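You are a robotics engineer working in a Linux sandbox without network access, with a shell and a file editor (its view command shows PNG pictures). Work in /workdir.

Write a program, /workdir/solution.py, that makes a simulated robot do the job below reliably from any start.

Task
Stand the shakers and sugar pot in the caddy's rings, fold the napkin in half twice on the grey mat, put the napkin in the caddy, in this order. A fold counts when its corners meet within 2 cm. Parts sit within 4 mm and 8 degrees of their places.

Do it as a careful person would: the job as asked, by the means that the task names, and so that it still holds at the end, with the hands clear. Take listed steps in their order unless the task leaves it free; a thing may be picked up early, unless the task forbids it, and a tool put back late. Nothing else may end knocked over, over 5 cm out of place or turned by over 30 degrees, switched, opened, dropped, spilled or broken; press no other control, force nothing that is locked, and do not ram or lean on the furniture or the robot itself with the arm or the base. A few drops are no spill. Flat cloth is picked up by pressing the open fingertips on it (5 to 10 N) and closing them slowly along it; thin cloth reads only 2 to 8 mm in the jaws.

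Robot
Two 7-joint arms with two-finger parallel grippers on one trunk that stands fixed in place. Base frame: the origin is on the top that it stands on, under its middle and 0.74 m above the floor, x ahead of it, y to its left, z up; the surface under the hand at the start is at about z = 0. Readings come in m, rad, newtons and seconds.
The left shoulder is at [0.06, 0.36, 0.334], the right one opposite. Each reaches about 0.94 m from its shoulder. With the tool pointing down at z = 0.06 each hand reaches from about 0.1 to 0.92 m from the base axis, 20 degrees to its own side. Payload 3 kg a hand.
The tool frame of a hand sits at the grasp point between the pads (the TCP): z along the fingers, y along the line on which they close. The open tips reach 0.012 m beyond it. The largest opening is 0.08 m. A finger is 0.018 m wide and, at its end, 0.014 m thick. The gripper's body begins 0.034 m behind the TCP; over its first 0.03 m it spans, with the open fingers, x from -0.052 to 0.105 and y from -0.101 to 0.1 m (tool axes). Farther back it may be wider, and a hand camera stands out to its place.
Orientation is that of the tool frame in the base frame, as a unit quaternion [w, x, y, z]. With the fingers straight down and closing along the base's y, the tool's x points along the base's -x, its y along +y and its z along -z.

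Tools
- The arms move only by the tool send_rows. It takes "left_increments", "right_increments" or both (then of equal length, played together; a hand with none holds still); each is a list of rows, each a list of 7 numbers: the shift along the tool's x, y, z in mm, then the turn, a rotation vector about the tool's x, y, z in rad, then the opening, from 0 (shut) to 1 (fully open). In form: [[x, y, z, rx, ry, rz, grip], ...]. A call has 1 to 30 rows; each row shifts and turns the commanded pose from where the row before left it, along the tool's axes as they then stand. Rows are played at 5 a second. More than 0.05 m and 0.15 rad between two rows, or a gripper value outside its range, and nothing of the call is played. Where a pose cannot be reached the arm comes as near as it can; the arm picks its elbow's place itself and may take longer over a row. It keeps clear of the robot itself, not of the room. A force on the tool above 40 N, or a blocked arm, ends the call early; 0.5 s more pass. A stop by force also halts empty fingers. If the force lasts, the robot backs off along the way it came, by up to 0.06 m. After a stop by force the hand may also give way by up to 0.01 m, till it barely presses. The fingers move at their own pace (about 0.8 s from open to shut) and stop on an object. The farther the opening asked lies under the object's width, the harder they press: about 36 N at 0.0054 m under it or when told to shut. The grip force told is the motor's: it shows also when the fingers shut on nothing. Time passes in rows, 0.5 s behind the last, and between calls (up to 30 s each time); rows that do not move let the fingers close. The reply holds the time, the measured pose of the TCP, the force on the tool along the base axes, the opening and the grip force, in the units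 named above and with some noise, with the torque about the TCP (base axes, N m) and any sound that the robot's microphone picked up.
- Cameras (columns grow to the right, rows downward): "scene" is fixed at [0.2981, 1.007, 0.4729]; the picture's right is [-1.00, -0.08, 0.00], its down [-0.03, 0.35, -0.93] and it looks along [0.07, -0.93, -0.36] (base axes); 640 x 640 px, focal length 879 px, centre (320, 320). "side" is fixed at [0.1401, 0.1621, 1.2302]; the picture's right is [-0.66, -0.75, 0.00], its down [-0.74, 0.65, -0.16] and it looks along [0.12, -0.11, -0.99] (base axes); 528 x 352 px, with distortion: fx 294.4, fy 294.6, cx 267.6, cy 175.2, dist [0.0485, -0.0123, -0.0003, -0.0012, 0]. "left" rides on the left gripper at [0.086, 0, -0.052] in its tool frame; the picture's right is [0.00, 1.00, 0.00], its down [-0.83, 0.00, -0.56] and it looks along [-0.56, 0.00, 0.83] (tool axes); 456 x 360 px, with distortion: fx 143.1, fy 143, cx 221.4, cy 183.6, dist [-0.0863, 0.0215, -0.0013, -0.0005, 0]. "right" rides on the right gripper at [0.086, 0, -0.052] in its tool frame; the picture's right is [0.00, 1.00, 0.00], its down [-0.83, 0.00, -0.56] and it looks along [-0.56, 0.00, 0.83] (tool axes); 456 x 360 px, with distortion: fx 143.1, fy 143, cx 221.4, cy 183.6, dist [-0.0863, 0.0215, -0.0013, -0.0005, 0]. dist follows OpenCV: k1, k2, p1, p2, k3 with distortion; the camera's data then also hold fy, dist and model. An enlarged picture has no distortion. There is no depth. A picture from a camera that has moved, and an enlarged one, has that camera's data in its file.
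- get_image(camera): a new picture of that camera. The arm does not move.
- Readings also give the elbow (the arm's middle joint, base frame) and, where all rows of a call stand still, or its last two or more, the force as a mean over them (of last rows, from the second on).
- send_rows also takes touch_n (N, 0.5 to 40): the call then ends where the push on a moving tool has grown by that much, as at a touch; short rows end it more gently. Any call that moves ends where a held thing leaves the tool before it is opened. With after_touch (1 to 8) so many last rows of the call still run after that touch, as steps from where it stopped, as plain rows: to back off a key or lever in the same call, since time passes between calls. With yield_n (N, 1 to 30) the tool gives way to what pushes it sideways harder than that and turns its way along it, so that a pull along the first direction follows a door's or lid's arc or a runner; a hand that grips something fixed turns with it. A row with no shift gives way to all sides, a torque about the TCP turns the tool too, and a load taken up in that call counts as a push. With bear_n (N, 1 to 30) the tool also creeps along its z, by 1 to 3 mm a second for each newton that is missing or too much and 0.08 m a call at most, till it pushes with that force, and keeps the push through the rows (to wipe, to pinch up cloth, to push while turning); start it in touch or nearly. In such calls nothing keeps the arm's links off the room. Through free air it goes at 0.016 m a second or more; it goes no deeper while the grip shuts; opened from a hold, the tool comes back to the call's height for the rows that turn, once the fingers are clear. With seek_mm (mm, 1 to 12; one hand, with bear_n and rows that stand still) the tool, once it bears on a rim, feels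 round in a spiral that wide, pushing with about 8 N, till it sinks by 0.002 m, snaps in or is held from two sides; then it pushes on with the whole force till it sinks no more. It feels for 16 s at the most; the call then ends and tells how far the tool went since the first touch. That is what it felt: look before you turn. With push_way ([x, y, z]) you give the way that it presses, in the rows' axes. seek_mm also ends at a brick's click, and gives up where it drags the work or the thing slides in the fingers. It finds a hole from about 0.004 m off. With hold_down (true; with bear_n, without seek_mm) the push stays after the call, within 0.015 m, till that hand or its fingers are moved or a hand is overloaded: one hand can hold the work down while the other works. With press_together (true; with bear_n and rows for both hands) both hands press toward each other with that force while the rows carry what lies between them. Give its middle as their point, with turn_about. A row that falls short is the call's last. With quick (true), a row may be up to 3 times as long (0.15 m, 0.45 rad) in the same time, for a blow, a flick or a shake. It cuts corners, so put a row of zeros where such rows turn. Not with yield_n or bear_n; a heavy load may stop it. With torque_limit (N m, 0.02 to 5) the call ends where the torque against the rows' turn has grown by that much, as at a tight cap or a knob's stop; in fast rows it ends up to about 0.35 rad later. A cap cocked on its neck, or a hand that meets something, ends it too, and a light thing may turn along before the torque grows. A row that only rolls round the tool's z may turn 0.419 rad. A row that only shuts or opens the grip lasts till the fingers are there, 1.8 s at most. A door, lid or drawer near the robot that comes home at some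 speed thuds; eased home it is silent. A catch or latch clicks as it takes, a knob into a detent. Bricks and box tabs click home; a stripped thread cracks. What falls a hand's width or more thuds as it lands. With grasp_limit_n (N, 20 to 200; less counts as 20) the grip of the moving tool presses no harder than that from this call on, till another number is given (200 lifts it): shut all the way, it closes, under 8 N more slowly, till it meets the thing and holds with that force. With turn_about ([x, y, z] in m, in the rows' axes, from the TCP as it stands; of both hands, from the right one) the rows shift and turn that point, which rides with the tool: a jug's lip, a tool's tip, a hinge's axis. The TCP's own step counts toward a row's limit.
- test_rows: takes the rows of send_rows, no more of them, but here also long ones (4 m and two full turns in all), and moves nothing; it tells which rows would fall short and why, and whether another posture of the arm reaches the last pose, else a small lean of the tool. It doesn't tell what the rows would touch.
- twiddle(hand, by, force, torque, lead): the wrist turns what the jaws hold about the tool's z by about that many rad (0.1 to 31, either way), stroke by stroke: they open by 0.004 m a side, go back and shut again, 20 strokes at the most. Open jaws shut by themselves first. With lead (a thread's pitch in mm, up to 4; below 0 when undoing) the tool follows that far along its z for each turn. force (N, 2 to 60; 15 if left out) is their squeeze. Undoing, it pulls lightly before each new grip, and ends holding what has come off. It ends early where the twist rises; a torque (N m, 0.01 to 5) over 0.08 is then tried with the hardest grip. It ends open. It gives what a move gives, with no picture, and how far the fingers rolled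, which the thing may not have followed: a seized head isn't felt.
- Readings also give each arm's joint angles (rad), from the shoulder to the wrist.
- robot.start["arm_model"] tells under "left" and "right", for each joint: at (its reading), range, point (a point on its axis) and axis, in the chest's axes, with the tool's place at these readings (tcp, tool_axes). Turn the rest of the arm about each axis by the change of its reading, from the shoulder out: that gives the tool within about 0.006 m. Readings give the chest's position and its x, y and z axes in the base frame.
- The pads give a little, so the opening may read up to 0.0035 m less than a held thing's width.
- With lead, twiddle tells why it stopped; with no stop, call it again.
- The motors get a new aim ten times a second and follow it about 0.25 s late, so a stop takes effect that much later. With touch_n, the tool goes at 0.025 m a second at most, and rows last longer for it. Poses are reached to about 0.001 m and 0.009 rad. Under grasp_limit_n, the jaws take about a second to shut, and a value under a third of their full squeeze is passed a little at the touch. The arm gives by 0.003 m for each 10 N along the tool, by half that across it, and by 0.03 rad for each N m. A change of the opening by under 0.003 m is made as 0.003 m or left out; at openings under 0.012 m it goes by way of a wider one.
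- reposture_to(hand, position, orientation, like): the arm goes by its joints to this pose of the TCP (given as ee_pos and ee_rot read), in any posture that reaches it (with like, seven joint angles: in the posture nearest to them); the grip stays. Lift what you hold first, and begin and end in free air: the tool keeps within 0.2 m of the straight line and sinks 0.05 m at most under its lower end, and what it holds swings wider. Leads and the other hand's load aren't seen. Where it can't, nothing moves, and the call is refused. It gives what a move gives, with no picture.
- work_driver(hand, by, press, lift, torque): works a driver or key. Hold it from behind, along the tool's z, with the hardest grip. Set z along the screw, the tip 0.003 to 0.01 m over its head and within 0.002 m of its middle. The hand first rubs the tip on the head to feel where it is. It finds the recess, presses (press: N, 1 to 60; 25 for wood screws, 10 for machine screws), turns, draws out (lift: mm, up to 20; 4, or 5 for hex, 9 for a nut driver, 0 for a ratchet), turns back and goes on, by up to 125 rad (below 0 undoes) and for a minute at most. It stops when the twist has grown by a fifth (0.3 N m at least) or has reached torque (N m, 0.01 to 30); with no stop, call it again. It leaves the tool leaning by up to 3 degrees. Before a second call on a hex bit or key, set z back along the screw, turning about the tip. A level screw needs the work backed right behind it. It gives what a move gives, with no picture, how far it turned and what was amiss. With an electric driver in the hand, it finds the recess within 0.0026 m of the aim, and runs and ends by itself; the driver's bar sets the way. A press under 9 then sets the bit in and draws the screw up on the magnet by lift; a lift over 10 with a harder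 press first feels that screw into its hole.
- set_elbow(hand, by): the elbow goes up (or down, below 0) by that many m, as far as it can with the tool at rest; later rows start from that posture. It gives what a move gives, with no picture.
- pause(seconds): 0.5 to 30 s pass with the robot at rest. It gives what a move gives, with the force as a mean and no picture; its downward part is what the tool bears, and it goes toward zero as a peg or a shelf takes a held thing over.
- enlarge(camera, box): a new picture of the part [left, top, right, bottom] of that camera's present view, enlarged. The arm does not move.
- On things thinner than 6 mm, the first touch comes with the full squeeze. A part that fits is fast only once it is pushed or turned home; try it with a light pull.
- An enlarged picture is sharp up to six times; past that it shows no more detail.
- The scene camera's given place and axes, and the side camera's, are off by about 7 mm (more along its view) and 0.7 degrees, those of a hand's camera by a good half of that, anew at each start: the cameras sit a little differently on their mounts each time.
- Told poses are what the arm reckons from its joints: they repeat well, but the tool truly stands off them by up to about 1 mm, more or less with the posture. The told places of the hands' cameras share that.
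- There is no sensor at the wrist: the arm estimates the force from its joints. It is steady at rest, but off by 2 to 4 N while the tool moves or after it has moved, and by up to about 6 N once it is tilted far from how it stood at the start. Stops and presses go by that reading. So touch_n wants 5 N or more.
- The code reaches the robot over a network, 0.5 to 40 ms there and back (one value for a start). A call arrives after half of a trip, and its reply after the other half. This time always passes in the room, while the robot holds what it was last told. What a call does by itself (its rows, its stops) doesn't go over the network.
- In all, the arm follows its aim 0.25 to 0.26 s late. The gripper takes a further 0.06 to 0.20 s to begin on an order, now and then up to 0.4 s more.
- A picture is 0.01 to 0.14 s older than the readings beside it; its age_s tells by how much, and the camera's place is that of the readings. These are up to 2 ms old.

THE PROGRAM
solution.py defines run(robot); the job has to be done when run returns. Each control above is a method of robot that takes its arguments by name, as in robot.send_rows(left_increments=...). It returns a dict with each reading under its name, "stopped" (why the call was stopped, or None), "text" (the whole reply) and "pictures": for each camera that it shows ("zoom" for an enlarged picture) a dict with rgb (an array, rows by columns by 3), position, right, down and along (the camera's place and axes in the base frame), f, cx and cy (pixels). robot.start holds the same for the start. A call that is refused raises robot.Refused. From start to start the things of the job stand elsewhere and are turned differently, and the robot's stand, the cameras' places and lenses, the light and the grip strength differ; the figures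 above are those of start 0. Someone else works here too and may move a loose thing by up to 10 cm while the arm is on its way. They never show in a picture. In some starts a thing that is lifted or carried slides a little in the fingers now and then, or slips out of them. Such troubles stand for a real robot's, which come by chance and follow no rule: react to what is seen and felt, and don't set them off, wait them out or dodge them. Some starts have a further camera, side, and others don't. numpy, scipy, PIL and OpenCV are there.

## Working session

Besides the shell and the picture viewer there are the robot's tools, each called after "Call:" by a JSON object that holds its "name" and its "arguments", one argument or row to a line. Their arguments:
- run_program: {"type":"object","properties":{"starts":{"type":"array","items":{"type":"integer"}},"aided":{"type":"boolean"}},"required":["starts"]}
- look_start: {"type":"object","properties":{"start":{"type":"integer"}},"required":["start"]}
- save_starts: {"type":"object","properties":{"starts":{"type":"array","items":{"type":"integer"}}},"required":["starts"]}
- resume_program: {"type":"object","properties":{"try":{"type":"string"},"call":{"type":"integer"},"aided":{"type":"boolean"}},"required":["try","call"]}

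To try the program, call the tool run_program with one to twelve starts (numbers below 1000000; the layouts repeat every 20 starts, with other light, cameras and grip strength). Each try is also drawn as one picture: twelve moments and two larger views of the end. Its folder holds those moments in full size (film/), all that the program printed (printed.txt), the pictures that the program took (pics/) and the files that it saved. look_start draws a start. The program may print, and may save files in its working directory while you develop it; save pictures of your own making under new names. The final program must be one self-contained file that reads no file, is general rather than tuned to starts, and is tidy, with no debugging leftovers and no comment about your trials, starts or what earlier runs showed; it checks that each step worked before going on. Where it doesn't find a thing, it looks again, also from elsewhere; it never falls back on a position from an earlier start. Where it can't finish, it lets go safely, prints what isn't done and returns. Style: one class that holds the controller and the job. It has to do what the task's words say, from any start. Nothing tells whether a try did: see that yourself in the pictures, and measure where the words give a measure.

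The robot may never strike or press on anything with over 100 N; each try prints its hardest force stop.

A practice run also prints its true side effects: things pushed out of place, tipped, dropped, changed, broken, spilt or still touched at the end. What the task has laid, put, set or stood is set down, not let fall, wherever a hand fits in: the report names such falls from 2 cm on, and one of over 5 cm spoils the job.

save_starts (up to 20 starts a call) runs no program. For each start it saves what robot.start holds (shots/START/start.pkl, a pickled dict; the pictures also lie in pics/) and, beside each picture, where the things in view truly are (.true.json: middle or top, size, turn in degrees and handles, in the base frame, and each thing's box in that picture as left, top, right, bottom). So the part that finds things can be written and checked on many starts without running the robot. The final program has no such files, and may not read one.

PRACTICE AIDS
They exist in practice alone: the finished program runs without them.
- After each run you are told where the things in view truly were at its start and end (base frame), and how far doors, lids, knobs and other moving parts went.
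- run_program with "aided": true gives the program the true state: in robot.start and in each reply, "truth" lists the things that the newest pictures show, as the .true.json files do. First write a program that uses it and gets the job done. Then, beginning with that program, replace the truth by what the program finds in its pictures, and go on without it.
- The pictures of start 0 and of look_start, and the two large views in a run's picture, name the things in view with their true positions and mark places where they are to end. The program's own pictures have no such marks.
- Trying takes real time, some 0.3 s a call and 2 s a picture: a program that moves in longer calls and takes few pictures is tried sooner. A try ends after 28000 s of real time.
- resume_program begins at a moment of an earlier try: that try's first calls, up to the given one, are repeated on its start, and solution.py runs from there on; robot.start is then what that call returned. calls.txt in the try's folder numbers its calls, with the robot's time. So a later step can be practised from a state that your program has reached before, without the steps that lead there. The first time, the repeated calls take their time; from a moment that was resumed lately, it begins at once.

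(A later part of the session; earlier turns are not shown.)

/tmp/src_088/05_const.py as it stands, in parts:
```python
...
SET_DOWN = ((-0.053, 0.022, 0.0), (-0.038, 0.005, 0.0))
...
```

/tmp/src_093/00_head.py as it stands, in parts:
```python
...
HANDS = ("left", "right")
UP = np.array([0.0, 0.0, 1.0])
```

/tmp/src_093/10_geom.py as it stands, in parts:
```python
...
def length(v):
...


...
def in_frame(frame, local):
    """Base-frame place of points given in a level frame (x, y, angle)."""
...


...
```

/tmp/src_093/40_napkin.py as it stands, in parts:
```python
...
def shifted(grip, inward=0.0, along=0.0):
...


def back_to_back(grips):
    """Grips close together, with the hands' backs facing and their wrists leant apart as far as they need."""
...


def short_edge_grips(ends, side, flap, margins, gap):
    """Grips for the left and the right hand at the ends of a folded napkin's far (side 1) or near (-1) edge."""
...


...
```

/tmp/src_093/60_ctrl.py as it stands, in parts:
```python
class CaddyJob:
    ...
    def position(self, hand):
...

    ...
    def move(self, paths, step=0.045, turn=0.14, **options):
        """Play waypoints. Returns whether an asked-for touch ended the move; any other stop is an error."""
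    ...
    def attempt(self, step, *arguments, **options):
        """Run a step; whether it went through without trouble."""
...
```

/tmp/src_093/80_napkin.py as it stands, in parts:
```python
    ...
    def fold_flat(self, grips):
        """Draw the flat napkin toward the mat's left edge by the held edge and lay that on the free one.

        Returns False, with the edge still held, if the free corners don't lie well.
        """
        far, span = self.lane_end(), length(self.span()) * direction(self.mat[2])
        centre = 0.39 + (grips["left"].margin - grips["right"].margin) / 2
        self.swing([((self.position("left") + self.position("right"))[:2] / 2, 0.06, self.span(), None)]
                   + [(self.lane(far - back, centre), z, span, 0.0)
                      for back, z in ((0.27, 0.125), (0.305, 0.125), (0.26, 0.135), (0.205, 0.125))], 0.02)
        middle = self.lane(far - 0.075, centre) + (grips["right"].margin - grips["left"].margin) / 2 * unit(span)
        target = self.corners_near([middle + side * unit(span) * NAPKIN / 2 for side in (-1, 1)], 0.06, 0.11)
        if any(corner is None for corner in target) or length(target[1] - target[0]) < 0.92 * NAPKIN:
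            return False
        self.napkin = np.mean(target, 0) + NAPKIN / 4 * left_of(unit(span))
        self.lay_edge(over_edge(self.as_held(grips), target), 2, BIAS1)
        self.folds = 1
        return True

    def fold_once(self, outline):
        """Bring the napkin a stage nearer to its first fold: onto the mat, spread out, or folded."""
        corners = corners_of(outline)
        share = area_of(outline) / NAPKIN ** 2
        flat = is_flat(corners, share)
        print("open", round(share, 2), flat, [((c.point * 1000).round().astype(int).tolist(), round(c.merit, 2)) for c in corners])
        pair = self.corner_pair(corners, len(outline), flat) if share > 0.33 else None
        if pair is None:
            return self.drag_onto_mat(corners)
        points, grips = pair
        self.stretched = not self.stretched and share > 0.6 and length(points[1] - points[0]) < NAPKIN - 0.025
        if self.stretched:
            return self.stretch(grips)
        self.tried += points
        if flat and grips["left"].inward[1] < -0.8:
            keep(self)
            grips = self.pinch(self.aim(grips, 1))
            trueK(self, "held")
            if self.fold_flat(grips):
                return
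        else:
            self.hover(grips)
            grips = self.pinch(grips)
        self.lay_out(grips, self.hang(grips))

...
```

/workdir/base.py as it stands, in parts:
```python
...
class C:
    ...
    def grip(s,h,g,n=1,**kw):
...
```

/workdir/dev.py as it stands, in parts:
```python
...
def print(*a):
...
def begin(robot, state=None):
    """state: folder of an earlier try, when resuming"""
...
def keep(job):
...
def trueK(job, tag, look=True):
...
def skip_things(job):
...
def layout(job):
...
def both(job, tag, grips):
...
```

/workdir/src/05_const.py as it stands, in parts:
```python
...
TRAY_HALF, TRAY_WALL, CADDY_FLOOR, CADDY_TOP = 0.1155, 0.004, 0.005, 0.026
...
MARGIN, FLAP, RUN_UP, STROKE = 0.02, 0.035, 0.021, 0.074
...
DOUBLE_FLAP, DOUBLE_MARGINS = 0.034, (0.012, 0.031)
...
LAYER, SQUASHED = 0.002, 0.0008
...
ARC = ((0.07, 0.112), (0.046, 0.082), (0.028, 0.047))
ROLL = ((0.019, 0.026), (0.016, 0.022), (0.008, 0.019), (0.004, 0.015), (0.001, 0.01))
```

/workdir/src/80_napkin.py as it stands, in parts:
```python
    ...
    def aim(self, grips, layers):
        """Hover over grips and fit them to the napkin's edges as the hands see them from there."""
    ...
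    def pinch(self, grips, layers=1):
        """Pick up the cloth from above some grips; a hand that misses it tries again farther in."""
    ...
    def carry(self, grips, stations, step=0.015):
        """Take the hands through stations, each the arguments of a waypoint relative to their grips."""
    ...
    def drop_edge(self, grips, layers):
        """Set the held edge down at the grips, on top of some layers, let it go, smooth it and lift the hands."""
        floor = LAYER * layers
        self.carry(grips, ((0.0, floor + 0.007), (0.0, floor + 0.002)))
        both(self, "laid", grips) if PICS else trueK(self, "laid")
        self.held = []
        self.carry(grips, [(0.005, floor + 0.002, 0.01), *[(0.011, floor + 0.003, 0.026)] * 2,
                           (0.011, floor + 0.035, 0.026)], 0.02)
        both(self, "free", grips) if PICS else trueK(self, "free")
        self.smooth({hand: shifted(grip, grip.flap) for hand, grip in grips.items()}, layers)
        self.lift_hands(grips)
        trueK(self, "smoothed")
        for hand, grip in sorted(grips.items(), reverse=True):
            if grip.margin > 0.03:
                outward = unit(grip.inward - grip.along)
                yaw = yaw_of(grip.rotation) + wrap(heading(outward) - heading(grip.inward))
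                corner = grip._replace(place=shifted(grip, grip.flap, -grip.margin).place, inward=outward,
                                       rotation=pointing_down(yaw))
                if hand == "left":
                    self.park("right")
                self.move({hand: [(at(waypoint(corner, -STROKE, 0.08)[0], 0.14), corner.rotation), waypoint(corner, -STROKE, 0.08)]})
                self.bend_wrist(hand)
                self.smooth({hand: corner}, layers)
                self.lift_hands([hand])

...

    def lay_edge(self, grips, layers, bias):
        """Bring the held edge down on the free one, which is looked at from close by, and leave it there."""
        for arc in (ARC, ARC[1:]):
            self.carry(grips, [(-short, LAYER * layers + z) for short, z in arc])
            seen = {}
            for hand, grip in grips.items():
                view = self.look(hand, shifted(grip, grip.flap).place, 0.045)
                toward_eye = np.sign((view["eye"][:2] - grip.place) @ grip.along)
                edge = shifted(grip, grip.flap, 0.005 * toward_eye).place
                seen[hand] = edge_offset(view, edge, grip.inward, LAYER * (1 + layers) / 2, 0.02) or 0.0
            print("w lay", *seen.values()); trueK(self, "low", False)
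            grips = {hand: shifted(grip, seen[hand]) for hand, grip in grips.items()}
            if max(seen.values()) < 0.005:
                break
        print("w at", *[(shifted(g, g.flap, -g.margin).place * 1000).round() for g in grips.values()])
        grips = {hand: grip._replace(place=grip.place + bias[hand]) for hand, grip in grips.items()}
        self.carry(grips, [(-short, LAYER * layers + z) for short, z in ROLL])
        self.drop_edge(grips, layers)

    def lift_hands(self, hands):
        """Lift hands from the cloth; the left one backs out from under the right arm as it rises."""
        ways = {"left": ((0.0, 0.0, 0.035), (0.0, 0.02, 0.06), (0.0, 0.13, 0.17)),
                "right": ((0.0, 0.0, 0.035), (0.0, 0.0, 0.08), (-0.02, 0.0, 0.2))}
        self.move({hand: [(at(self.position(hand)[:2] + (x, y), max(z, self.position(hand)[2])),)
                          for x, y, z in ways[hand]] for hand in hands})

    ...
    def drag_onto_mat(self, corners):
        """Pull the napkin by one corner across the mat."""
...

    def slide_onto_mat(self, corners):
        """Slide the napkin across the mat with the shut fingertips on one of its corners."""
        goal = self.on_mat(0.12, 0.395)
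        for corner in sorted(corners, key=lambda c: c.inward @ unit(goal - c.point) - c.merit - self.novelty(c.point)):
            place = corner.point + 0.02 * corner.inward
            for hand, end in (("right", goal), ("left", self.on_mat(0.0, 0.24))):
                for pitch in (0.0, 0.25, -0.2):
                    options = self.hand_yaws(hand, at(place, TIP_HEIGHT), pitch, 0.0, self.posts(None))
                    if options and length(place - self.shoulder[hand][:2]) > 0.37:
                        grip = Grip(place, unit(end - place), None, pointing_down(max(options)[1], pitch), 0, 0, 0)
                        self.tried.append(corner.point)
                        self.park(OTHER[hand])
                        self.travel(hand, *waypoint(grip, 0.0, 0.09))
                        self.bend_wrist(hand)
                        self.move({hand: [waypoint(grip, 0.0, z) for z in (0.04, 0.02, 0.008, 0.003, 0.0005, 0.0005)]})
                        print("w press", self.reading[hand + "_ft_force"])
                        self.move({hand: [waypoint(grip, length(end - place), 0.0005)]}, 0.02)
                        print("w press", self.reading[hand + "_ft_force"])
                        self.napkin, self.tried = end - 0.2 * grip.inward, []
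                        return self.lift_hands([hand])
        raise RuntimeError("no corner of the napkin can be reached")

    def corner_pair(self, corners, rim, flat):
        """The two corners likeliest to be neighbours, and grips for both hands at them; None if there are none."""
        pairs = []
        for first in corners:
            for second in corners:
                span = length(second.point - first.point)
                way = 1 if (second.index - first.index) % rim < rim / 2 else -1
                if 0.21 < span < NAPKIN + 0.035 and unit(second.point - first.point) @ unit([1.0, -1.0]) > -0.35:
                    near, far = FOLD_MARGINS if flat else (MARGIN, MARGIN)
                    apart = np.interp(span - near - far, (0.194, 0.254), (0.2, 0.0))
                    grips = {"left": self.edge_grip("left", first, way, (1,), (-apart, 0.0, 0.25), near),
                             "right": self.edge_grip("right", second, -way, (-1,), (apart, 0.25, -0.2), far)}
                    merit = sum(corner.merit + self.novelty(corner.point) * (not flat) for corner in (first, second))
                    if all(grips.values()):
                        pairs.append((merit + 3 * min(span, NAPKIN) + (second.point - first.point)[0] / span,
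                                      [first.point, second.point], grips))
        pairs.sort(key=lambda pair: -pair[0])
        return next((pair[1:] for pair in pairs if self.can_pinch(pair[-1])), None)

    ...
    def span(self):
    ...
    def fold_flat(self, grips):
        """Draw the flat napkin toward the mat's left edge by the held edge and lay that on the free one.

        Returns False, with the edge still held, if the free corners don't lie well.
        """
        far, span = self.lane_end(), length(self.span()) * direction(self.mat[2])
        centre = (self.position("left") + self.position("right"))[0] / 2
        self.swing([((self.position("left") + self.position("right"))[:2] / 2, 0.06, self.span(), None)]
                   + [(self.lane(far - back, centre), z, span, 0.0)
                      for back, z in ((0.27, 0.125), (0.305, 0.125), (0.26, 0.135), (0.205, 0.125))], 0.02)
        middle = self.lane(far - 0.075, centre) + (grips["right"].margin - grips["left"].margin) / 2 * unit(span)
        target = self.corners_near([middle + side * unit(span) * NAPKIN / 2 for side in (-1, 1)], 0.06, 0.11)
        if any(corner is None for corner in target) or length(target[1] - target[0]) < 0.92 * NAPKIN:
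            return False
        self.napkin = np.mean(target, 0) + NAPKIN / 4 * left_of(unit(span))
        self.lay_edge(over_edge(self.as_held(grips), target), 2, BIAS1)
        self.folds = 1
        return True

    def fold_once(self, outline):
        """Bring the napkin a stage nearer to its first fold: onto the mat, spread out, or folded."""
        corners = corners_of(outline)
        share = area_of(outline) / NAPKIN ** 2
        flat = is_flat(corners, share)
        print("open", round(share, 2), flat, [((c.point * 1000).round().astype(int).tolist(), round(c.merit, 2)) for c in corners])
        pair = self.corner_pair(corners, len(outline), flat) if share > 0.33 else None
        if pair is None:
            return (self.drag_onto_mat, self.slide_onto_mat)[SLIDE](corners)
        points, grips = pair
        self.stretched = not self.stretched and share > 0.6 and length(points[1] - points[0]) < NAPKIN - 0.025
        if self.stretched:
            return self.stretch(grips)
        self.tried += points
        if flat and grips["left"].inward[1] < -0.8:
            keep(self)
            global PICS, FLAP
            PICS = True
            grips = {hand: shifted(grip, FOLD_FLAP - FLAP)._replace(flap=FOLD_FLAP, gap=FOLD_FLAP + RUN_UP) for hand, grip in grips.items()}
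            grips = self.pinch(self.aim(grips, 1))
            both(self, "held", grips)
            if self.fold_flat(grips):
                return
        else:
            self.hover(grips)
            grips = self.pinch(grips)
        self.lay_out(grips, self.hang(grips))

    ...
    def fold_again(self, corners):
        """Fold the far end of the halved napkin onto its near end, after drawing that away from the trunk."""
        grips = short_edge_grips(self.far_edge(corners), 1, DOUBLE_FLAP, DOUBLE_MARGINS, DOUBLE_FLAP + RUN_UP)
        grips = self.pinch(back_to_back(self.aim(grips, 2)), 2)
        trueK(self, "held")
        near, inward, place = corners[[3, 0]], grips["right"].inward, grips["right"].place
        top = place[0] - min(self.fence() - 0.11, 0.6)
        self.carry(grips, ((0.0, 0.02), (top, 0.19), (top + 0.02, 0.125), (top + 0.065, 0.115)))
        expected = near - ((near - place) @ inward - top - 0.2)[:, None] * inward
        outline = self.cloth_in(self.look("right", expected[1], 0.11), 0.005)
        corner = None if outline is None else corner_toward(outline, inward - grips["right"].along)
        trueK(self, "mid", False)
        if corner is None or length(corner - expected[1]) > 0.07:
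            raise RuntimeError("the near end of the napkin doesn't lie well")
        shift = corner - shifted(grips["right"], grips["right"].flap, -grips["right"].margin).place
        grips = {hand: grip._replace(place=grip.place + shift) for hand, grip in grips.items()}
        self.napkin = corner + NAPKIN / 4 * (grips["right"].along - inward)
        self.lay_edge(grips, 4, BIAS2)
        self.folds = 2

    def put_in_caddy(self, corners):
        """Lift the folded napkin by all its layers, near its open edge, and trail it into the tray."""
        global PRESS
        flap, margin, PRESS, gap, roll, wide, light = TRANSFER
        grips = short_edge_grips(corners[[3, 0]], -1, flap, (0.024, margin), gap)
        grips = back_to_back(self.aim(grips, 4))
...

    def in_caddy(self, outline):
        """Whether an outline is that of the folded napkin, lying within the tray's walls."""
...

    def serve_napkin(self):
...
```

```bash
cd /workdir; cp -r src /tmp/src_096; cat > /tmp/ed.py <<'EOF'
import re
p='/workdir/src/80_napkin.py'; s=open(p).read()
def between(a,b,new):
    global s
    i=s.index(a); j=s.index(b,i); s=s[:i]+new+s[j:]
between('    def lay_edge(','    def lift_hands(','''    def lay_edge(self, grips, layers, allowance):
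        """Bring the held edge down on the free one in an arc, and leave it there."""
        print("w at", *[(shifted(g, g.flap, -g.margin).place * 1000).round() for g in grips.values()])
        grips = {hand: shifted(grip, *allowance[hand]) for hand, grip in grips.items()}
        self.carry(grips, [(-short, LAYER * layers + z) for short, z in ARC + ROLL])
        self.drop_edge(grips, layers)

''')
between('    def slide_onto_mat(','    def corner_pair(','')
s=s.replace("return (self.drag_onto_mat, self.slide_onto_mat)[SLIDE](corners)","return self.drag_onto_mat(corners)")
s=s.replace('''        centre = (self.position("left") + self.position("right"))[0] / 2
''','''        centre = 0.39 + (grips["left"].margin - grips["right"].margin) / 2
''')
between('            global PICS, FLAP','            grips = self.pinch(self.aim(grips, 1))','')
s=s.replace('''            both(self, "held", grips)
            if self.fold_flat''','''            trueK(self, "held")
            if self.fold_flat''')
s=s.replace("            if grip.margin > 0.03:\n","            if grip.margin > 0.03 and (layers < 4 or hand == 'right'):\n")
between('        global PRESS','    def in_caddy(','''        flap, margin, press, gap = TRANSFER
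        global PRESS
        PRESS = press
        grips = short_edge_grips(corners[[3, 0]], -1, flap, (0.024, margin), gap)
        grips = back_to_back(self.aim(grips, 4))
        self.pinch({hand: grip._replace(inward=-grip.inward, flap=0.15) for hand, grip in grips.items()}, 4)
        trueK(self, "held")
        self.carry(grips, ((0.0, 0.02), (0.015, 0.07), (0.03, 0.17)), 0.02)
        self.carry(self.tray_grips(), ((0.075, 0.17),), 0.025)
        keep(self)
        self.set_down(*SET_DOWN, gap)

    def tray_grips(self):
        half = length(self.span()) / 2
        return short_edge_grips([in_frame(self.caddy, (-0.022, side * half)) for side in (1, -1)], -1, 0.0, (0.0, 0.0), 0.0)

    def set_down(self, roll, back, press, wide):
        grips = self.tray_grips()
        both(self, "air", grips)
        floor = CADDY_FLOOR + 4 * SQUASHED
        self.carry(grips, [(ahead, floor + z, 0.0, tilt) for ahead, z, tilt in (
            (0.075, 0.085, 0.0), (0.03, 0.05, -0.006), (0.004 - roll, 0.026, -0.011), (-roll, 0.018, -0.011),
            (-0.4 * roll, 0.01, -0.007), (0.0, 0.005, 0.0), (0.0, 0.0, 0.0))], 0.01)
        both(self, "laid", grips)
        self.held, self.napkin = [], self.caddy[:2]
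        self.attempt(self.carry, grips, [(part * (wide / 2 - back), floor - press, part * wide) for part in (0, *np.linspace(0, 1, 16), 1)])
        both(self, "open", grips); print("w open", [self.reading[hand + "_ft_force"] for hand in HANDS])
        self.move({hand: [(self.position(hand) + z * UP,) for z in (0.01, 0.03, 0.08)] for hand in grips}, 0.02)
        self.lift_hands(grips)

''')
open(p,'w').write(s)
EOF
python3 /tmp/ed.py
cat > e.py <<'EOF'
PICS = False; LAST = 3
@guarded
def run(robot):
    global FOLD_MARGINS, DOUBLE_FLAP, DOUBLE_MARGINS, TRANSFER, BIAS1, BIAS2, PIN, SET_DOWN
    job = begin(robot); k = [0, 2, 3, 4, 5, 6, 7, 8, 9, 10, 11, 12].index(layout(job))
    BIAS1 = {"left": (.007, -.005), "right": (-.018, -.002)}; BIAS2 = {"left": (.004, .001), "right": (.004, -.001)}
    FOLD_MARGINS = (.04, .04); PIN = .0015; DOUBLE_FLAP = .036; DOUBLE_MARGINS = (.012, .04)
    TRANSFER = (.018, .022, (.004, .007)[k % 2], (.08, .065)[k // 2 % 2]); SET_DOWN = (0.0, .015, .002); print("VAR", TRANSFER)
    skip_things(job); job.serve_napkin()
EOF
sh mk.sh; cat s3.py s4.py s5.py st.py | head -120
```

```text
# s3.py runs: fold 1: B,C relative to aim; pinch widths; relative to 'at' when laid / free / smoothed / end
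import sys,glob,re,ast,numpy as np
f=lambda v:'(%s)'%' '.join('%d'%x for x in np.round(v))
for d in sorted(sum([glob.glob(f'/workdir/runs/{a}*') for a in sys.argv[1:]],[]),key=lambda d:(d[:17],int(d.split('start')[1]))):
    L=open(d+'/log.txt').read().split('\n'); E=[]
    for l in L:
        m=re.search(r'K (\w+) (\[\[.*\]\])',l)
        if m: E.append((m.group(1),np.array(ast.literal_eval(m.group(2)))))
        for t in ('at','aim'):
            if '] w %s '%t in l: E.append((t,np.array([float(x) for x in re.findall(r'-?\d+\.',l.split('w '+t)[1])]).reshape(-1,2)))
        if '] w pinch' in l: E.append(('w',np.array(ast.literal_eval(l.split('w pinch ')[1]))*1000))
    tags=[e[0] for e in E]
    if 'seen1' not in tags: continue
    i=tags.index('seen1'); last=lambda t:[e[1] for e in E[:i] if e[0]==t][-1]
    K=last('aimed'); aim=last('aim'); at=last('at'); ids=[np.argmin(np.linalg.norm(K[:,:2]-a,axis=1)) for a in aim]; s=d[14:17]+' %2s'%d[23:]
    for h in (0,1):
        c=ids[h]; s+=' |%d aim%s w%.1f '%(c,f((K[c]-[*aim[h],0])[:2]),last('w')[h] if len(last('w'))>1 else 0)+''.join(f(k[c]-[*at[h],0]) for k in ([last('laid'),last('free'),last('smoothed')] if h else [last('free')])+[E[i][1]])
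    print(s)
# s4.py runs: transfer: corners A,B,C,D relative to the right TCP at each sub-step
import sys,glob,re,ast,numpy as np
f=lambda v:'(%s)'%' '.join('%d'%x for x in np.round(v))
for d in sorted(sum([glob.glob(f'/workdir/runs/{a}*') for a in sys.argv[1:]],[]),key=lambda d:(d[:17],int(d.split('start')[1]))):
    L=open(d+'/log.txt').read().split('\n'); E=[]
    for l in L:
        m=re.search(r'K (\w+) (\[\[.*\]\])',l)
        if m: E.append((m.group(1),np.array(ast.literal_eval(m.group(2)))))
        if '] tcp ' in l: E.append(('tcp',np.array(ast.literal_eval(l.split('tcp ')[1]))[1]*1000))
        if '] w pinch' in l or '] press' in l: E.append(('txt',l.split(']',1)[1]))
    tags=[e[0] for e in E]
    if 'air' not in tags: continue
    i=tags.index('seen2'); K=[e[1] for e in E[:i] if e[0]=='aimed'][-1]; o=np.argsort(K[:,0]); K1=[e[1] for e in E[:tags.index('seen1')] if e[0]=='mid'][-1]
    A,B=sorted(o[:2],key=lambda k:K1[k,2]); D,C=sorted(o[2:],key=lambda k:K1[k,2]); o=[A,B,C,D]
    print(d[14:],*[re.sub(r'-?\d\.\d+(e-\d+)?',lambda m:'%.1f'%(float(m.group())*(1000 if abs(float(m.group()))<.05 else 1)),e[1].replace('np.float64','')) for e in E[i:] if e[0]=='txt'])
    T=None
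    for j in range(i+1,len(E)):
        t,K=E[j]
        if t in('txt','tcp'): continue
        near=[E[k][1] for k in ((j+1,j+2,j+3,j-1) if t!='held' else (j-1,)) if k<len(E) and E[k][0]=='tcp']
        if near: T=near[0]
        print('   %-5s'%t,*[f(K[c]-[T[0],T[1],0 if t not in('air',) else T[2]]) for c in o],'%d'%np.linalg.norm(K[:,None]-K,axis=2).max())
# s5.py runs: fold 2 sub-steps: A,B,C,D relative to the aimed near corner ('w at' of right hand)
import sys,glob,re,ast,numpy as np
f=lambda v:'(%s)'%' '.join('%d'%x for x in np.round(v))
for d in sorted(sum([glob.glob(f'/workdir/runs/{a}*') for a in sys.argv[1:]],[]),key=lambda d:(d[:17],int(d.split('start')[1]))):
    L=open(d+'/log.txt').read().split('\n'); E=[]
    for l in L:
        m=re.search(r'K (\w+) (\[\[.*\]\])',l)
        if m: E.append((m.group(1),np.array(ast.literal_eval(m.group(2)))))
        for t in ('at','aim'):
            if '] w %s '%t in l: E.append((t,np.array([float(x) for x in re.findall(r'-?\d+\.',l.split('w '+t)[1])]).reshape(-1,2)))
        if '] w pinch' in l or '] w pin ' in l or '] w lay' in l: E.append(('txt',l.split('] w',1)[1]))
    tags=[e[0] for e in E]
    if 'seen2' not in tags: continue
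    i=tags.index('seen2'); s=tags.index('seen1'); last=lambda t:[e[1] for e in E[:i] if e[0]==t][-1]
    K=last('aimed'); o=np.argsort(K[:,0]); K1=[e[1] for e in E[:s] if e[0]=='mid'][-1]
    A,B=sorted(o[:2],key=lambda k:K1[k,2]); D,C=sorted(o[2:],key=lambda k:K1[k,2]); at=np.r_[last('at')[-1],0]; aim=last('aim')
    print(d[14:],'aim',*map(f,aim),'at',*map(f,last('at')),'C,D-aim',f(K[C]-[*aim[-1],0]),f(K[D]-[*aim[-1],0]),'A',f(K[A]),*[re.sub(r'-?\d+\.\d+(e-\d+)?',lambda m:'%.1f'%(float(m.group())*(1000 if abs(float(m.group()))<.05 else 1)),re.sub(r'np.float64|[()\[\],]','',e[1])) for e in E[s:i] if e[0]=='txt'])
    print('   ',*[t[:3]+':'+''.join(f(K[c]-at) for c in ((A,) if t in('mid','low') else (A,C,D))) for t,K in E[s:i+1] if t in('mid','low','laid','free','smoothed','seen2')])
# st.py run: one line per start: pinch 1 (corner-tcp L,R) | fold 1 (B-A, C-D) | pinch 2 | fold 2 (B,C,D - A) | tray
import sys,glob,re,ast,numpy as np
f=lambda v:'(%d %d %d)'%tuple(np.round(v))
for d in sorted(glob.glob(f'/workdir/runs/{sys.argv[1]}'+'*'),key=lambda d:(d[:17],int(d.split('start')[1]))):
    L=open(d+'/log.txt').read().split('\n'); E=[]; s=d[23:]; tcp=None
    for l in L:
        m=re.search(r'K (\w+) (\[\[.*\]\])',l)
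        if m: E.append((m.group(1),np.array(ast.literal_eval(m.group(2))),tcp))
        if '] tcp ' in l: tcp=np.array(ast.literal_eval(l.split('tcp ')[1]))*1000
        if '] VAR' in l: s+=' '+re.sub(r'0\.0|[(), ]+',' ',l.split('VAR')[1]).replace('  ',' ').strip()+':'
    tags=[e[0] for e in E]; s+=' n%d'%tags.count('seen0')
    if 'seen1' in tags:
        i=len(tags)-1-tags[::-1].index('seen1'); h=max(j for j in range(i) if tags[j]=='held'); K,T=E[h][1:]
        B=np.argmin(np.linalg.norm(K-T[0],axis=1)); C=np.argmin(np.linalg.norm(K-T[1],axis=1)); A,D=sorted(set(range(4))-{B,C},key=lambda j:E[i][1][j,0])[:2]
        if '-p' in sys.argv: s+=' p'+f(K[B]-T[0])+f(K[C]-T[1])
        K=E[i][1]; s+=' F1'+f(K[B]-K[A])+f(K[C]-K[D])
        for t,K,T in E[i+1:]:
            sp=np.linalg.norm(K[:,None]-K,axis=2).max()
            if t=='held' and '-p' in sys.argv and sp>200: s+=' p'+f(K[C]-T[1])+f(K[D]-T[1])
            if t=='seen2': s+=' |'+''.join(f(K[j]-K[A]) for j in (B,C,D))+' %d'%sp
    tr=[l.split('Trouble:')[1][:60] for l in L if 'Trouble' in l]
    print(s,*(['T%d'%len(tr),tr[-1]] if tr else []))
```

Call:
{"name": "run_program", "arguments": {
  "starts": [0,2,3,4,5,6,7,8,9,10,11,12],
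  "aided": true
}}

```text
start 0: the program ran to its end; ended at 275 s after 134 calls; force stops 0; side effects: none; picture: runs/097_start0/film.png
truly, at the start (base frame, m): shaker middle [0.137, 0.21, 0.037], turned 102.0 degrees; shaker middle [0.464, 0.287, 0.037], turned 108.0 degrees; sugar pot middle [0.249, 0.316, 0.037], turned 91.0 degrees; napkin middle [0.276, 0.108, 0.014], its own corners [[0.219, 0.187, 0.001], [0.19, 0.031, 0.001], [0.351, 0.022, 0.001], [0.353, 0.205, 0.001]], 30% lying open; grey mat top [0.4, -0.285, 0.0], turned 90.0 degrees; caddy top [0.575, 0.125, 0.005], turned 90.0 degrees; caddy middle [0.544, 0.125, 0.013], turned 90.0 degrees
truly, at the end (base frame, m): shaker middle [0.137, 0.21, 0.037], turned 102.0 degrees; shaker middle [0.464, 0.287, 0.037], turned 108.0 degrees; sugar pot middle [0.249, 0.316, 0.037], turned 91.0 degrees; napkin middle [0.585, 0.129, 0.012], its own corners [[0.547, 0.038, 0.007], [0.53, 0.046, 0.006], [0.527, 0.06, 0.006], [0.531, 0.05, 0.011]], 20% lying open; grey mat top [0.4, -0.285, 0.0], turned 90.0 degrees; caddy top [0.575, 0.125, 0.005], turned 90.0 degrees; caddy middle [0.544, 0.125, 0.013], turned 90.0 degrees

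start 2: the program ran to its end; ended at 281 s after 135 calls; force stops 0; side effects: none; picture: runs/097_start2/film.png
truly, at the start (base frame, m): shaker middle [0.093, 0.122, 0.037], turned 121.0 degrees; shaker middle [0.362, 0.236, 0.037], turned 91.0 degrees; sugar pot middle [0.284, 0.255, 0.037], turned 125.0 degrees; napkin middle [0.276, 0.108, 0.014], its own corners [[0.219, 0.187, 0.001], [0.19, 0.031, 0.001], [0.351, 0.022, 0.001], [0.353, 0.205, 0.001]], 30% lying open; grey mat top [0.4, -0.285, 0.0], turned 90.0 degrees; caddy top [0.575, 0.125, 0.005], turned 90.0 degrees; caddy middle [0.544, 0.125, 0.013], turned 90.0 degrees
truly, at the end (base frame, m): shaker middle [0.093, 0.122, 0.037], turned 121.0 degrees; shaker middle [0.362, 0.236, 0.037], turned 91.0 degrees; sugar pot middle [0.284, 0.255, 0.037], turned 125.0 degrees; napkin middle [0.583, 0.133, 0.015], its own corners [[0.566, 0.043, 0.006], [0.557, 0.051, 0.006], [0.541, 0.067, 0.006], [0.532, 0.037, 0.006]], 20% lying open; grey mat top [0.4, -0.285, 0.0], turned 90.0 degrees; caddy top [0.575, 0.125, 0.005], turned 90.0 degrees; caddy middle [0.544, 0.125, 0.013], turned 90.0 degrees

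start 3: the program ran to its end; ended at 220 s after 111 calls; force stops 0; side effects: none; picture: runs/097_start3/film.png
truly, at the start (base frame, m): shaker middle [0.132, 0.166, 0.037], turned 78.0 degrees; shaker middle [0.346, 0.255, 0.037], turned 122.0 degrees; sugar pot middle [0.369, 0.358, 0.037], turned 122.0 degrees; napkin middle [0.276, 0.108, 0.014], its own corners [[0.219, 0.187, 0.001], [0.19, 0.031, 0.001], [0.351, 0.022, 0.001], [0.353, 0.205, 0.001]], 30% lying open; grey mat top [0.4, -0.285, 0.0], turned 90.0 degrees; caddy top [0.575, 0.125, 0.005], turned 90.0 degrees; caddy middle [0.544, 0.125, 0.013], turned 90.0 degrees
truly, at the end (base frame, m): shaker middle [0.132, 0.166, 0.037], turned 78.0 degrees; shaker middle [0.346, 0.255, 0.037], turned 122.0 degrees; sugar pot middle [0.369, 0.358, 0.037], turned 122.0 degrees; napkin middle [0.5, -0.211, 0.005], its own corners [[0.414, -0.284, 0.001], [0.415, -0.281, 0.005], [0.433, -0.31, 0.007], [0.425, -0.287, 0.002]], 28% lying open; grey mat top [0.4, -0.285, 0.0], turned 90.0 degrees; caddy top [0.575, 0.125, 0.005], turned 90.0 degrees
EXC RuntimeError: bad fold

start 4: the program ran to its end; ended at 271 s after 133 calls; force stops 0; side effects: none; picture: runs/097_start4/film.png
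truly, at the start (base frame, m): shaker middle [0.144, 0.21, 0.037], turned 123.0 degrees; shaker middle [0.272, 0.238, 0.037], turned 83.0 degrees; sugar pot middle [0.324, 0.335, 0.037], turned 128.0 degrees; napkin middle [0.276, 0.108, 0.014], its own corners [[0.219, 0.187, 0.001], [0.19, 0.031, 0.001], [0.351, 0.022, 0.001], [0.353, 0.205, 0.001]], 30% lying open; grey mat top [0.4, -0.285, 0.0], turned 90.0 degrees; caddy top [0.575, 0.125, 0.005], turned 90.0 degrees; caddy middle [0.544, 0.125, 0.013], turned 90.0 degrees
truly, at the end (base frame, m): shaker middle [0.144, 0.21, 0.037], turned 123.0 degrees; shaker middle [0.272, 0.238, 0.037], turned 83.0 degrees; sugar pot middle [0.324, 0.335, 0.037], turned 128.0 degrees; napkin middle [0.601, 0.135, 0.015], its own corners [[0.552, 0.067, 0.006], [0.527, 0.081, 0.006], [0.522, 0.048, 0.006], [0.537, 0.07, 0.007]], 22% lying open; grey mat top [0.4, -0.285, 0.0], turned 90.0 degrees; caddy top [0.575, 0.125, 0.005], turned 90.0 degrees; caddy middle [0.544, 0.125, 0.013], turned 90.0 degrees

start 5: the program ran to its end; ended at 263 s after 134 calls; force stops 0; side effects: none; picture: runs/097_start5/film.png
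truly, at the start (base frame, m): shaker middle [0.239, 0.242, 0.037], turned 112.0 degrees; shaker middle [0.349, 0.246, 0.037], turned 105.0 degrees; sugar pot middle [0.331, 0.344, 0.037], turned 70.0 degrees; napkin middle [0.276, 0.108, 0.014], its own corners [[0.219, 0.187, 0.001], [0.19, 0.031, 0.001], [0.351, 0.022, 0.001], [0.353, 0.205, 0.001]], 30% lying open; grey mat top [0.4, -0.285, 0.0], turned 90.0 degrees; caddy top [0.575, 0.125, 0.005], turned 90.0 degrees; caddy middle [0.544, 0.125, 0.013], turned 90.0 degrees
truly, at the end (base frame, m): shaker middle [0.239, 0.242, 0.037], turned 112.0 degrees; shaker middle [0.349, 0.246, 0.037], turned 105.0 degrees; sugar pot middle [0.331, 0.344, 0.037], turned 70.0 degrees; napkin middle [0.587, 0.132, 0.013], its own corners [[0.535, 0.062, 0.006], [0.525, 0.07, 0.008], [0.533, 0.037, 0.006], [0.528, 0.062, 0.01]], 21% lying open; grey mat top [0.4, -0.285, 0.0], turned 90.0 degrees; caddy top [0.575, 0.125, 0.005], turned 90.0 degrees; caddy middle [0.544, 0.125, 0.013], turned 90.0 degrees

start 6: the program ran to its end; ended at 221 s after 111 calls; force stops 0; side effects: none; picture: runs/097_start6/film.png
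truly, at the start (base frame, m): shaker middle [0.125, 0.162, 0.037], turned 93.0 degrees; shaker middle [0.314, 0.233, 0.037], turned 103.0 degrees; sugar pot middle [0.402, 0.348, 0.037], turned 111.0 degrees; napkin middle [0.276, 0.108, 0.014], its own corners [[0.219, 0.187, 0.001], [0.19, 0.031, 0.001], [0.351, 0.022, 0.001], [0.353, 0.205, 0.001]], 30% lying open; grey mat top [0.4, -0.285, 0.0], turned 90.0 degrees; caddy top [0.575, 0.125, 0.005], turned 90.0 degrees; caddy middle [0.544, 0.125, 0.013], turned 90.0 degrees
truly, at the end (base frame, m): shaker middle [0.125, 0.162, 0.037], turned 93.0 degrees; shaker middle [0.314, 0.233, 0.037], turned 103.0 degrees; sugar pot middle [0.402, 0.348, 0.037], turned 111.0 degrees; napkin middle [0.495, -0.216, 0.005], its own corners [[0.42, -0.295, 0.001], [0.422, -0.293, 0.002], [0.443, -0.303, 0.001], [0.426, -0.299, 0.009]], 27% lying open; grey mat top [0.4, -0.285, 0.0], turned 90.0 degrees; caddy top [0.575, 0.125, 0.005], turned 90.0 degrees
EXC RuntimeError: bad fold

start 7: the program ran to its end; ended at 274 s after 134 calls; force stops 0; side effects: none; picture: runs/097_start7/film.png
truly, at the start (base frame, m): shaker middle [0.125, 0.198, 0.037], turned 65.0 degrees; shaker middle [0.417, 0.291, 0.037], turned 123.0 degrees; sugar pot middle [0.284, 0.267, 0.037], turned 100.0 degrees; napkin middle [0.276, 0.108, 0.014], its own corners [[0.219, 0.187, 0.001], [0.19, 0.031, 0.001], [0.351, 0.022, 0.001], [0.353, 0.205, 0.001]], 30% lying open; grey mat top [0.4, -0.285, 0.0], turned 90.0 degrees; caddy top [0.575, 0.125, 0.005], turned 90.0 degrees; caddy middle [0.544, 0.125, 0.013], turned 90.0 degrees
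truly, at the end (base frame, m): shaker middle [0.125, 0.198, 0.037], turned 65.0 degrees; shaker middle [0.417, 0.291, 0.037], turned 123.0 degrees; sugar pot middle [0.284, 0.267, 0.037], turned 100.0 degrees; napkin middle [0.594, 0.135, 0.016], its own corners [[0.628, 0.184, 0.006], [0.52, 0.066, 0.007], [0.552, 0.075, 0.01], [0.558, 0.058, 0.024]], 21% lying open; grey mat top [0.4, -0.285, 0.0], turned 90.0 degrees; caddy top [0.575, 0.125, 0.005], turned 90.0 degrees; caddy middle [0.544, 0.125, 0.013], turned 90.0 degrees

start 8: the program ran to its end; ended at 267 s after 134 calls; force stops 0; side effects: none; picture: runs/097_start8/film.png
truly, at the start (base frame, m): shaker middle [0.129, 0.158, 0.037], turned 82.0 degrees; shaker middle [0.294, 0.255, 0.037], turned 126.0 degrees; sugar pot middle [0.411, 0.356, 0.037], turned 107.0 degrees; napkin middle [0.276, 0.108, 0.014], its own corners [[0.219, 0.187, 0.001], [0.19, 0.031, 0.001], [0.351, 0.022, 0.001], [0.353, 0.205, 0.001]], 30% lying open; grey mat top [0.4, -0.285, 0.0], turned 90.0 degrees; caddy top [0.575, 0.125, 0.005], turned 90.0 degrees; caddy middle [0.544, 0.125, 0.013], turned 90.0 degrees
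truly, at the end (base frame, m): shaker middle [0.129, 0.158, 0.037], turned 82.0 degrees; shaker middle [0.294, 0.255, 0.037], turned 126.0 degrees; sugar pot middle [0.411, 0.356, 0.037], turned 107.0 degrees; napkin middle [0.591, 0.131, 0.013], its own corners [[0.532, 0.059, 0.006], [0.529, 0.066, 0.006], [0.519, 0.044, 0.006], [0.518, 0.075, 0.009]], 23% lying open; grey mat top [0.4, -0.285, 0.0], turned 90.0 degrees; caddy top [0.575, 0.125, 0.005], turned 90.0 degrees; caddy middle [0.544, 0.125, 0.013], turned 90.0 degrees

start 9: the program ran to its end; ended at 270 s after 133 calls; force stops 0; side effects: none; picture: runs/097_start9/film.png
truly, at the start (base frame, m): shaker middle [0.17, 0.244, 0.037], turned 77.0 degrees; shaker middle [0.234, 0.257, 0.037], turned 87.0 degrees; sugar pot middle [0.266, 0.326, 0.037], turned 115.0 degrees; napkin middle [0.276, 0.108, 0.014], its own corners [[0.219, 0.187, 0.001], [0.19, 0.031, 0.001], [0.351, 0.022, 0.001], [0.353, 0.205, 0.001]], 30% lying open; grey mat top [0.4, -0.285, 0.0], turned 90.0 degrees; caddy top [0.575, 0.125, 0.005], turned 90.0 degrees; caddy middle [0.544, 0.125, 0.013], turned 90.0 degrees
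truly, at the end (base frame, m): shaker middle [0.17, 0.244, 0.037], turned 77.0 degrees; shaker middle [0.234, 0.257, 0.037], turned 87.0 degrees; sugar pot middle [0.266, 0.326, 0.037], turned 115.0 degrees; napkin middle [0.582, 0.133, 0.013], its own corners [[0.552, 0.068, 0.006], [0.524, 0.072, 0.006], [0.527, 0.051, 0.006], [0.532, 0.059, 0.009]], 21% lying open; grey mat top [0.4, -0.285, 0.0], turned 90.0 degrees; caddy top [0.575, 0.125, 0.005], turned 90.0 degrees; caddy middle [0.544, 0.125, 0.013], turned 90.0 degrees

start 10: the program ran to its end; ended at 271 s after 134 calls; force stops 0; side effects: none; picture: runs/097_start10/film.png
truly, at the start (base frame, m): shaker middle [0.123, 0.161, 0.037], turned 78.0 degrees; shaker middle [0.363, 0.246, 0.037], turned 99.0 degrees; sugar pot middle [0.377, 0.341, 0.037], turned 104.0 degrees; napkin middle [0.276, 0.108, 0.014], its own corners [[0.219, 0.187, 0.001], [0.19, 0.031, 0.001], [0.351, 0.022, 0.001], [0.353, 0.205, 0.001]], 30% lying open; grey mat top [0.4, -0.285, 0.0], turned 90.0 degrees; caddy top [0.575, 0.125, 0.005], turned 90.0 degrees; caddy middle [0.544, 0.125, 0.013], turned 90.0 degrees
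truly, at the end (base frame, m): shaker middle [0.123, 0.161, 0.037], turned 78.0 degrees; shaker middle [0.363, 0.246, 0.037], turned 99.0 degrees; sugar pot middle [0.377, 0.341, 0.037], turned 104.0 degrees; napkin middle [0.585, 0.131, 0.012], its own corners [[0.501, 0.073, 0.007], [0.52, 0.065, 0.006], [0.52, 0.046, 0.006], [0.518, 0.071, 0.009]], 22% lying open; grey mat top [0.4, -0.285, 0.0], turned 90.0 degrees; caddy top [0.575, 0.125, 0.005], turned 90.0 degrees; caddy middle [0.544, 0.125, 0.013], turned 90.0 degrees

start 11: the program ran to its end; ended at 269 s after 134 calls; force stops 0; side effects: none; picture: runs/097_start11/film.png
truly, at the start (base frame, m): shaker middle [0.244, 0.311, 0.037], turned 69.0 degrees; shaker middle [0.311, 0.247, 0.037], turned 105.0 degrees; sugar pot middle [0.321, 0.332, 0.037], turned 118.0 degrees; napkin middle [0.276, 0.108, 0.014], its own corners [[0.219, 0.187, 0.001], [0.19, 0.031, 0.001], [0.351, 0.022, 0.001], [0.353, 0.205, 0.001]], 30% lying open; grey mat top [0.4, -0.285, 0.0], turned 90.0 degrees; caddy top [0.575, 0.125, 0.005], turned 90.0 degrees; caddy middle [0.544, 0.125, 0.013], turned 90.0 degrees
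truly, at the end (base frame, m): shaker middle [0.244, 0.311, 0.037], turned 69.0 degrees; shaker middle [0.311, 0.247, 0.037], turned 105.0 degrees; sugar pot middle [0.321, 0.332, 0.037], turned 118.0 degrees; napkin middle [0.588, 0.128, 0.014], its own corners [[0.582, 0.087, 0.006], [0.541, 0.06, 0.006], [0.527, 0.044, 0.006], [0.532, 0.039, 0.006]], 23% lying open; grey mat top [0.4, -0.285, 0.0], turned 90.0 degrees; caddy top [0.575, 0.125, 0.005], turned 90.0 degrees; caddy middle [0.544, 0.125, 0.013], turned 90.0 degrees

start 12: the program ran to its end; ended at 271 s after 135 calls; force stops 0; side effects: none; picture: runs/097_start12/film.png
truly, at the start (base frame, m): shaker middle [0.131, 0.253, 0.037], turned 100.0 degrees; shaker middle [0.294, 0.264, 0.037], turned 99.0 degrees; sugar pot middle [0.385, 0.342, 0.037], turned 108.0 degrees; napkin middle [0.276, 0.108, 0.014], its own corners [[0.219, 0.187, 0.001], [0.19, 0.031, 0.001], [0.351, 0.022, 0.001], [0.353, 0.205, 0.001]], 30% lying open; grey mat top [0.4, -0.285, 0.0], turned 90.0 degrees; caddy top [0.575, 0.125, 0.005], turned 90.0 degrees; caddy middle [0.544, 0.125, 0.013], turned 90.0 degrees
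truly, at the end (base frame, m): shaker middle [0.131, 0.253, 0.037], turned 100.0 degrees; shaker middle [0.294, 0.264, 0.037], turned 99.0 degrees; sugar pot middle [0.385, 0.342, 0.037], turned 108.0 degrees; napkin middle [0.581, 0.138, 0.014], its own corners [[0.587, 0.081, 0.006], [0.552, 0.077, 0.006], [0.516, 0.059, 0.011], [0.54, 0.037, 0.006]], 21% lying open; grey mat top [0.4, -0.285, 0.0], turned 90.0 degrees; caddy top [0.575, 0.125, 0.005], turned 90.0 degrees; caddy middle [0.544, 0.125, 0.013], turned 90.0 degrees
```

```bash
cd /workdir; python3 st.py 097; python3 s4.py 097 | cut -c1-230
```

```text
0 18 22 04 8: n4 F1(7 1 2)(-3 -2 0) |(6 2 1)(-6 19 -6)(8 9 4) 21 |(-17 8 -1)(-20 22 -1)(-16 12 4) 29
2 18 22 07 8: n4 F1(4 1 0)(2 10 1) |(4 4 -1)(-8 19 -4)(15 -9 -4) 36 |(-9 8 0)(-25 24 0)(-34 -6 0) 34
3 18 22 04 65: n4 F1(1 2 0)(-9 -6 8) |(1 3 4)(19 -26 6)(11 -3 1) 34 T1  bad fold
4 18 22 07 65: n4 F1(1 3 0)(-10 -15 5) |(0 6 1)(0 -18 0)(7 4 4) 24 |(-25 14 0)(-30 -19 0)(-15 3 1) 35
5 18 22 04 8: n4 F1(6 2 1)(-14 -16 9) |(4 5 0)(10 -12 1)(6 7 14) 23 |(-10 8 2)(-2 -25 0)(-7 0 4) 34
6 18 22 07 8: n4 F1(4 0 2)(-12 -2 11) |(2 2 1)(23 -8 0)(6 -4 8) 24 T1  bad fold
7 18 22 04 65: n4 F1(0 3 1)(-14 -29 -12) |(0 4 2)(32 25 -7)(36 13 -4) 41 |(-108 -118 1)(-76 -109 4)(-70 -126 18) 159
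8 18 22 07 65: n4 F1(-1 5 -3)(-10 -15 3) |(-2 9 0)(-6 -3 0)(-8 25 10) 29 |(-3 7 0)(-13 -15 0)(-14 16 3) 31
9 18 22 04 8: n4 F1(4 2 0)(-3 -1 3) |(2 3 0)(-1 -10 -2)(9 0 11) 19 |(-28 4 0)(-25 -17 0)(-20 -9 3) 30
10 18 22 07 8: n4 F1(4 2 3)(-10 -5 14) |(2 3 1)(4 -11 -1)(2 6 9) 19 |(19 -8 -1)(19 -27 -1)(17 -2 2) 33
11 18 22 04 65: n4 F1(-2 3 -2)(-1 7 11) |(-2 6 3)(2 6 4)(12 -2 12) 18 |(-41 -27 0)(-55 -43 0)(-50 -48 0) 69
12 18 22 07 65: n4 F1(8 3 0)(9 22 -5) |(8 4 1)(-10 12 8)(11 -7 0) 29 |(-35 -4 0)(-71 -22 5)(-47 -44 0) 74
097_start0  press [((17.4), 6.8, 0.4), ((17.2), 12.4, -35.0)]  w pinch [8.5, 5.4]
   aimed (-13 -24 7) (-7 -22 8) (-19 -5 1) (-5 -15 11) 21
   held  (-20 -20 1) (-19 -19 2) (-21 0 2) (-15 -9 9) 20
   air   (-4 -20 -45) (-15 -20 -35) (-12 -2 -33) (-13 -10 -19) 29
   laid  (0 -22 5) (-24 -18 6) (-22 -1 6) (-14 -11 9) 30
   open  (-30 -23 6) (-49 -16 5) (-52 -1 6) (-50 -11 6) 31
   seen2 (-31 -25 7) (-48 -17 6) (-51 -3 6) (-47 -13 11) 29
097_start2  press [((16.2), 8.7, 0.4), ((17.4), 20.5, 0.8)]  w pinch [5.7, 6.2]
   aimed (-16 -19 5) (-12 -15 4) (-24 0 1) (-1 -28 1) 36
   held  (-28 -19 2) (-28 -10 2) (-38 8 1) (-17 -22 2) 36
   air   (-12 -22 -43) (-10 -12 -44) (-12 3 -56) (-5 -23 -29) 38
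   laid  (9 -22 5) (1 -13 6) (-12 3 5) (-12 -25 7) 32
   open  (-12 -18 6) (-22 -12 6) (-37 4 5) (-50 -26 6) 38
   seen2 (-12 -18 6) (-21 -10 6) (-37 6 6) (-46 -24 6) 34
097_start4  press [((16.7), 11.8, 0.4), ((15.6), 14.4, 0.1)]  w pinch [3.4, 3.7]
   aimed (-17 2 1) (-17 8 2) (-17 -16 1) (-10 6 5) 24
   held  (-24 6 3) (-28 12 3) (-26 -16 1) (-13 4 7) 27
   air   (-7 -1 -37) (-10 13 -41) (-14 -15 -39) (-9 6 -23) 28
   laid  (-1 4 6) (-25 14 6) (-27 -15 6) (-13 6 7) 32
   open  (-17 5 6) (-42 19 6) (-47 -15 5) (-32 8 7) 36
   seen2 (-17 5 6) (-42 19 6) (-47 -14 6) (-32 8 7) 35
097_start5  press [((17.5), 5.7, 0.4), ((16.8), 6.4, 0.2)]  w pinch [6.8, 4.1]
   aimed (-19 -13 2) (-15 -8 2) (-9 -25 3) (-13 -6 16) 23
   held  (-32 -8 4) (-24 -4 4) (-7 -24 21) (-25 -4 11) 34
   air   (-17 -1 -51) (-16 -1 -35) (-12 -21 -6) (-25 1 -18) 49
   laid  (-27 -3 5) (-24 0 15) (-12 -20 19) (-23 -2 14) 26
   open  (-43 -4 5) (-51 6 7) (-44 -25 6) (-49 -1 7) 31
   seen2 (-42 -3 6) (-52 5 8) (-44 -28 6) (-49 -3 10) 34
097_start7  press [((17.8), 7.9, 0.4), ((16.9), 11.3, 0.9)]  w pinch [3.6, 3.9]
   aimed (-15 -24 9) (-15 -20 11) (17 1 2) (21 -11 5) 41
   held  (-41 -19 6) (-28 0 2) (-2 17 25) (-10 -3 47) 56
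   air   (-3 117 -170) (-21 -8 -36) (-2 17 -2) (-11 -4 20) 224
   laid  (71 124 10) (-27 -10 6) (-3 16 23) (-12 -4 43) 165
   open  (60 120 5) (-48 4 5) (-15 8 14) (-1 -4 28) 158
   seen2 (60 120 6) (-48 2 7) (-16 11 10) (-10 -6 24) 159
097_start8  press [((16.5), 12.1, 0.4), ((15.8), 14.2, 0.1)]  w pinch [4.5, 4.5]
   aimed (-9 -14 2) (-11 -5 2) (-15 -17 2) (-17 11 12) 29
   held  (-17 -10 1) (-20 -1 1) (-18 -20 1) (-25 7 7) 28
   air   (-12 -2 -39) (-13 7 -36) (-8 -13 -41) (-20 13 -28) 31
   laid  (-22 -6 6) (-25 4 6) (-20 -16 6) (-26 8 9) 24
   open  (-39 -3 5) (-41 6 6) (-52 -17 5) (-53 15 13) 33
   seen2 (-38 -2 6) (-41 5 6) (-51 -17 6) (-52 14 9) 31
097_start9  press [((18.2), 8.0, 0.3), ((16.9), 11.5, 0.2)]  w pinch [6.5, 6.7]
   aimed (-16 -9 3) (-14 -6 3) (-17 -19 1) (-7 -9 14) 19
   held  (-23 -9 3) (-24 -3 3) (-20 -20 1) (-14 -9 8) 17
   air   (-3 0 -50) (-3 3 -39) (-6 -14 -40) (-9 -4 -27) 24
   laid  (-1 -1 5) (-27 4 6) (-26 -16 6) (-17 -6 9) 29
   open  (-25 0 6) (-53 6 6) (-49 -16 6) (-48 -6 6) 29
   seen2 (-25 0 6) (-53 4 6) (-50 -16 6) (-45 -8 9) 30
097_start10  press [((16.8), 11.0, 0.4), ((15.9), 14.6, 0.2)]  w pinch [6.9, 4.0]
   aimed (-17 -8 2) (-15 -5 3) (-13 -19 1) (-15 -2 11) 19
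   held  (-40 1 1) (-26 -1 2) (-10 -18 1) (-25 2 5) 35
   air   (-26 11 -48) (-20 5 -31) (-10 -11 -30) (-24 8 -23) 33
   laid  (-45 8 6) (-26 2 6) (-15 -16 6) (-26 6 8) 38
   open  (-76 10 6) (-58 5 6) (-58 -14 6) (-59 10 10) 30
   seen2 (-76 10 7) (-57 2 6) (-57 -17 6) (-59 8 9) 33
097_start11  press [((16.8), 3.3, 0.4), ((17.0), 9.3, 0.8)]  w pinch [3.9, 4.2]
   aimed (-16 -21 2) (-18 -15 5) (-14 -15 6) (-4 -23 14) 18
   held  (-40 -14 1) (-36 -4 2) (-26 -14 2) (-16 -18 4) 24
   air   (-38 25 -87) (-22 -3 -50) (-21 -17 -31) (-12 -20 -25) 80
   laid  (28 26 5) (-13 -2 5) (-25 -18 6) (-17 -18 6) 68
   open  (12 24 5) (-29 -3 5) (-42 -17 5) (-40 -21 7) 68
   seen2 (12 24 6) (-29 -3 6) (-43 -19 6) (-38 -24 6) 69
097_start12  press [((16.4), 13.4, 0.4), ((16.5), 20.2, 0.8)]  w pinch [3.8, 2.9]
   aimed (-8 -17 1) (0 -13 2) (-18 -5 9) (3 -24 1) 29
   held  (-23 -14 1) (-16 -7 2) (-36 -2 6) (-13 -19 1) 29
   air   (-28 22 -81) (-26 12 -62) (-12 -9 -46) (-4 -15 -31) 66
   laid  (34 22 5) (-1 17 6) (-33 1 16) (-10 -20 6) 71
   open  (18 22 7) (-17 17 6) (-54 0 6) (-37 -23 6) 75
   seen2 (18 22 6) (-17 18 6) (-53 0 11) (-29 -22 6) 74
```

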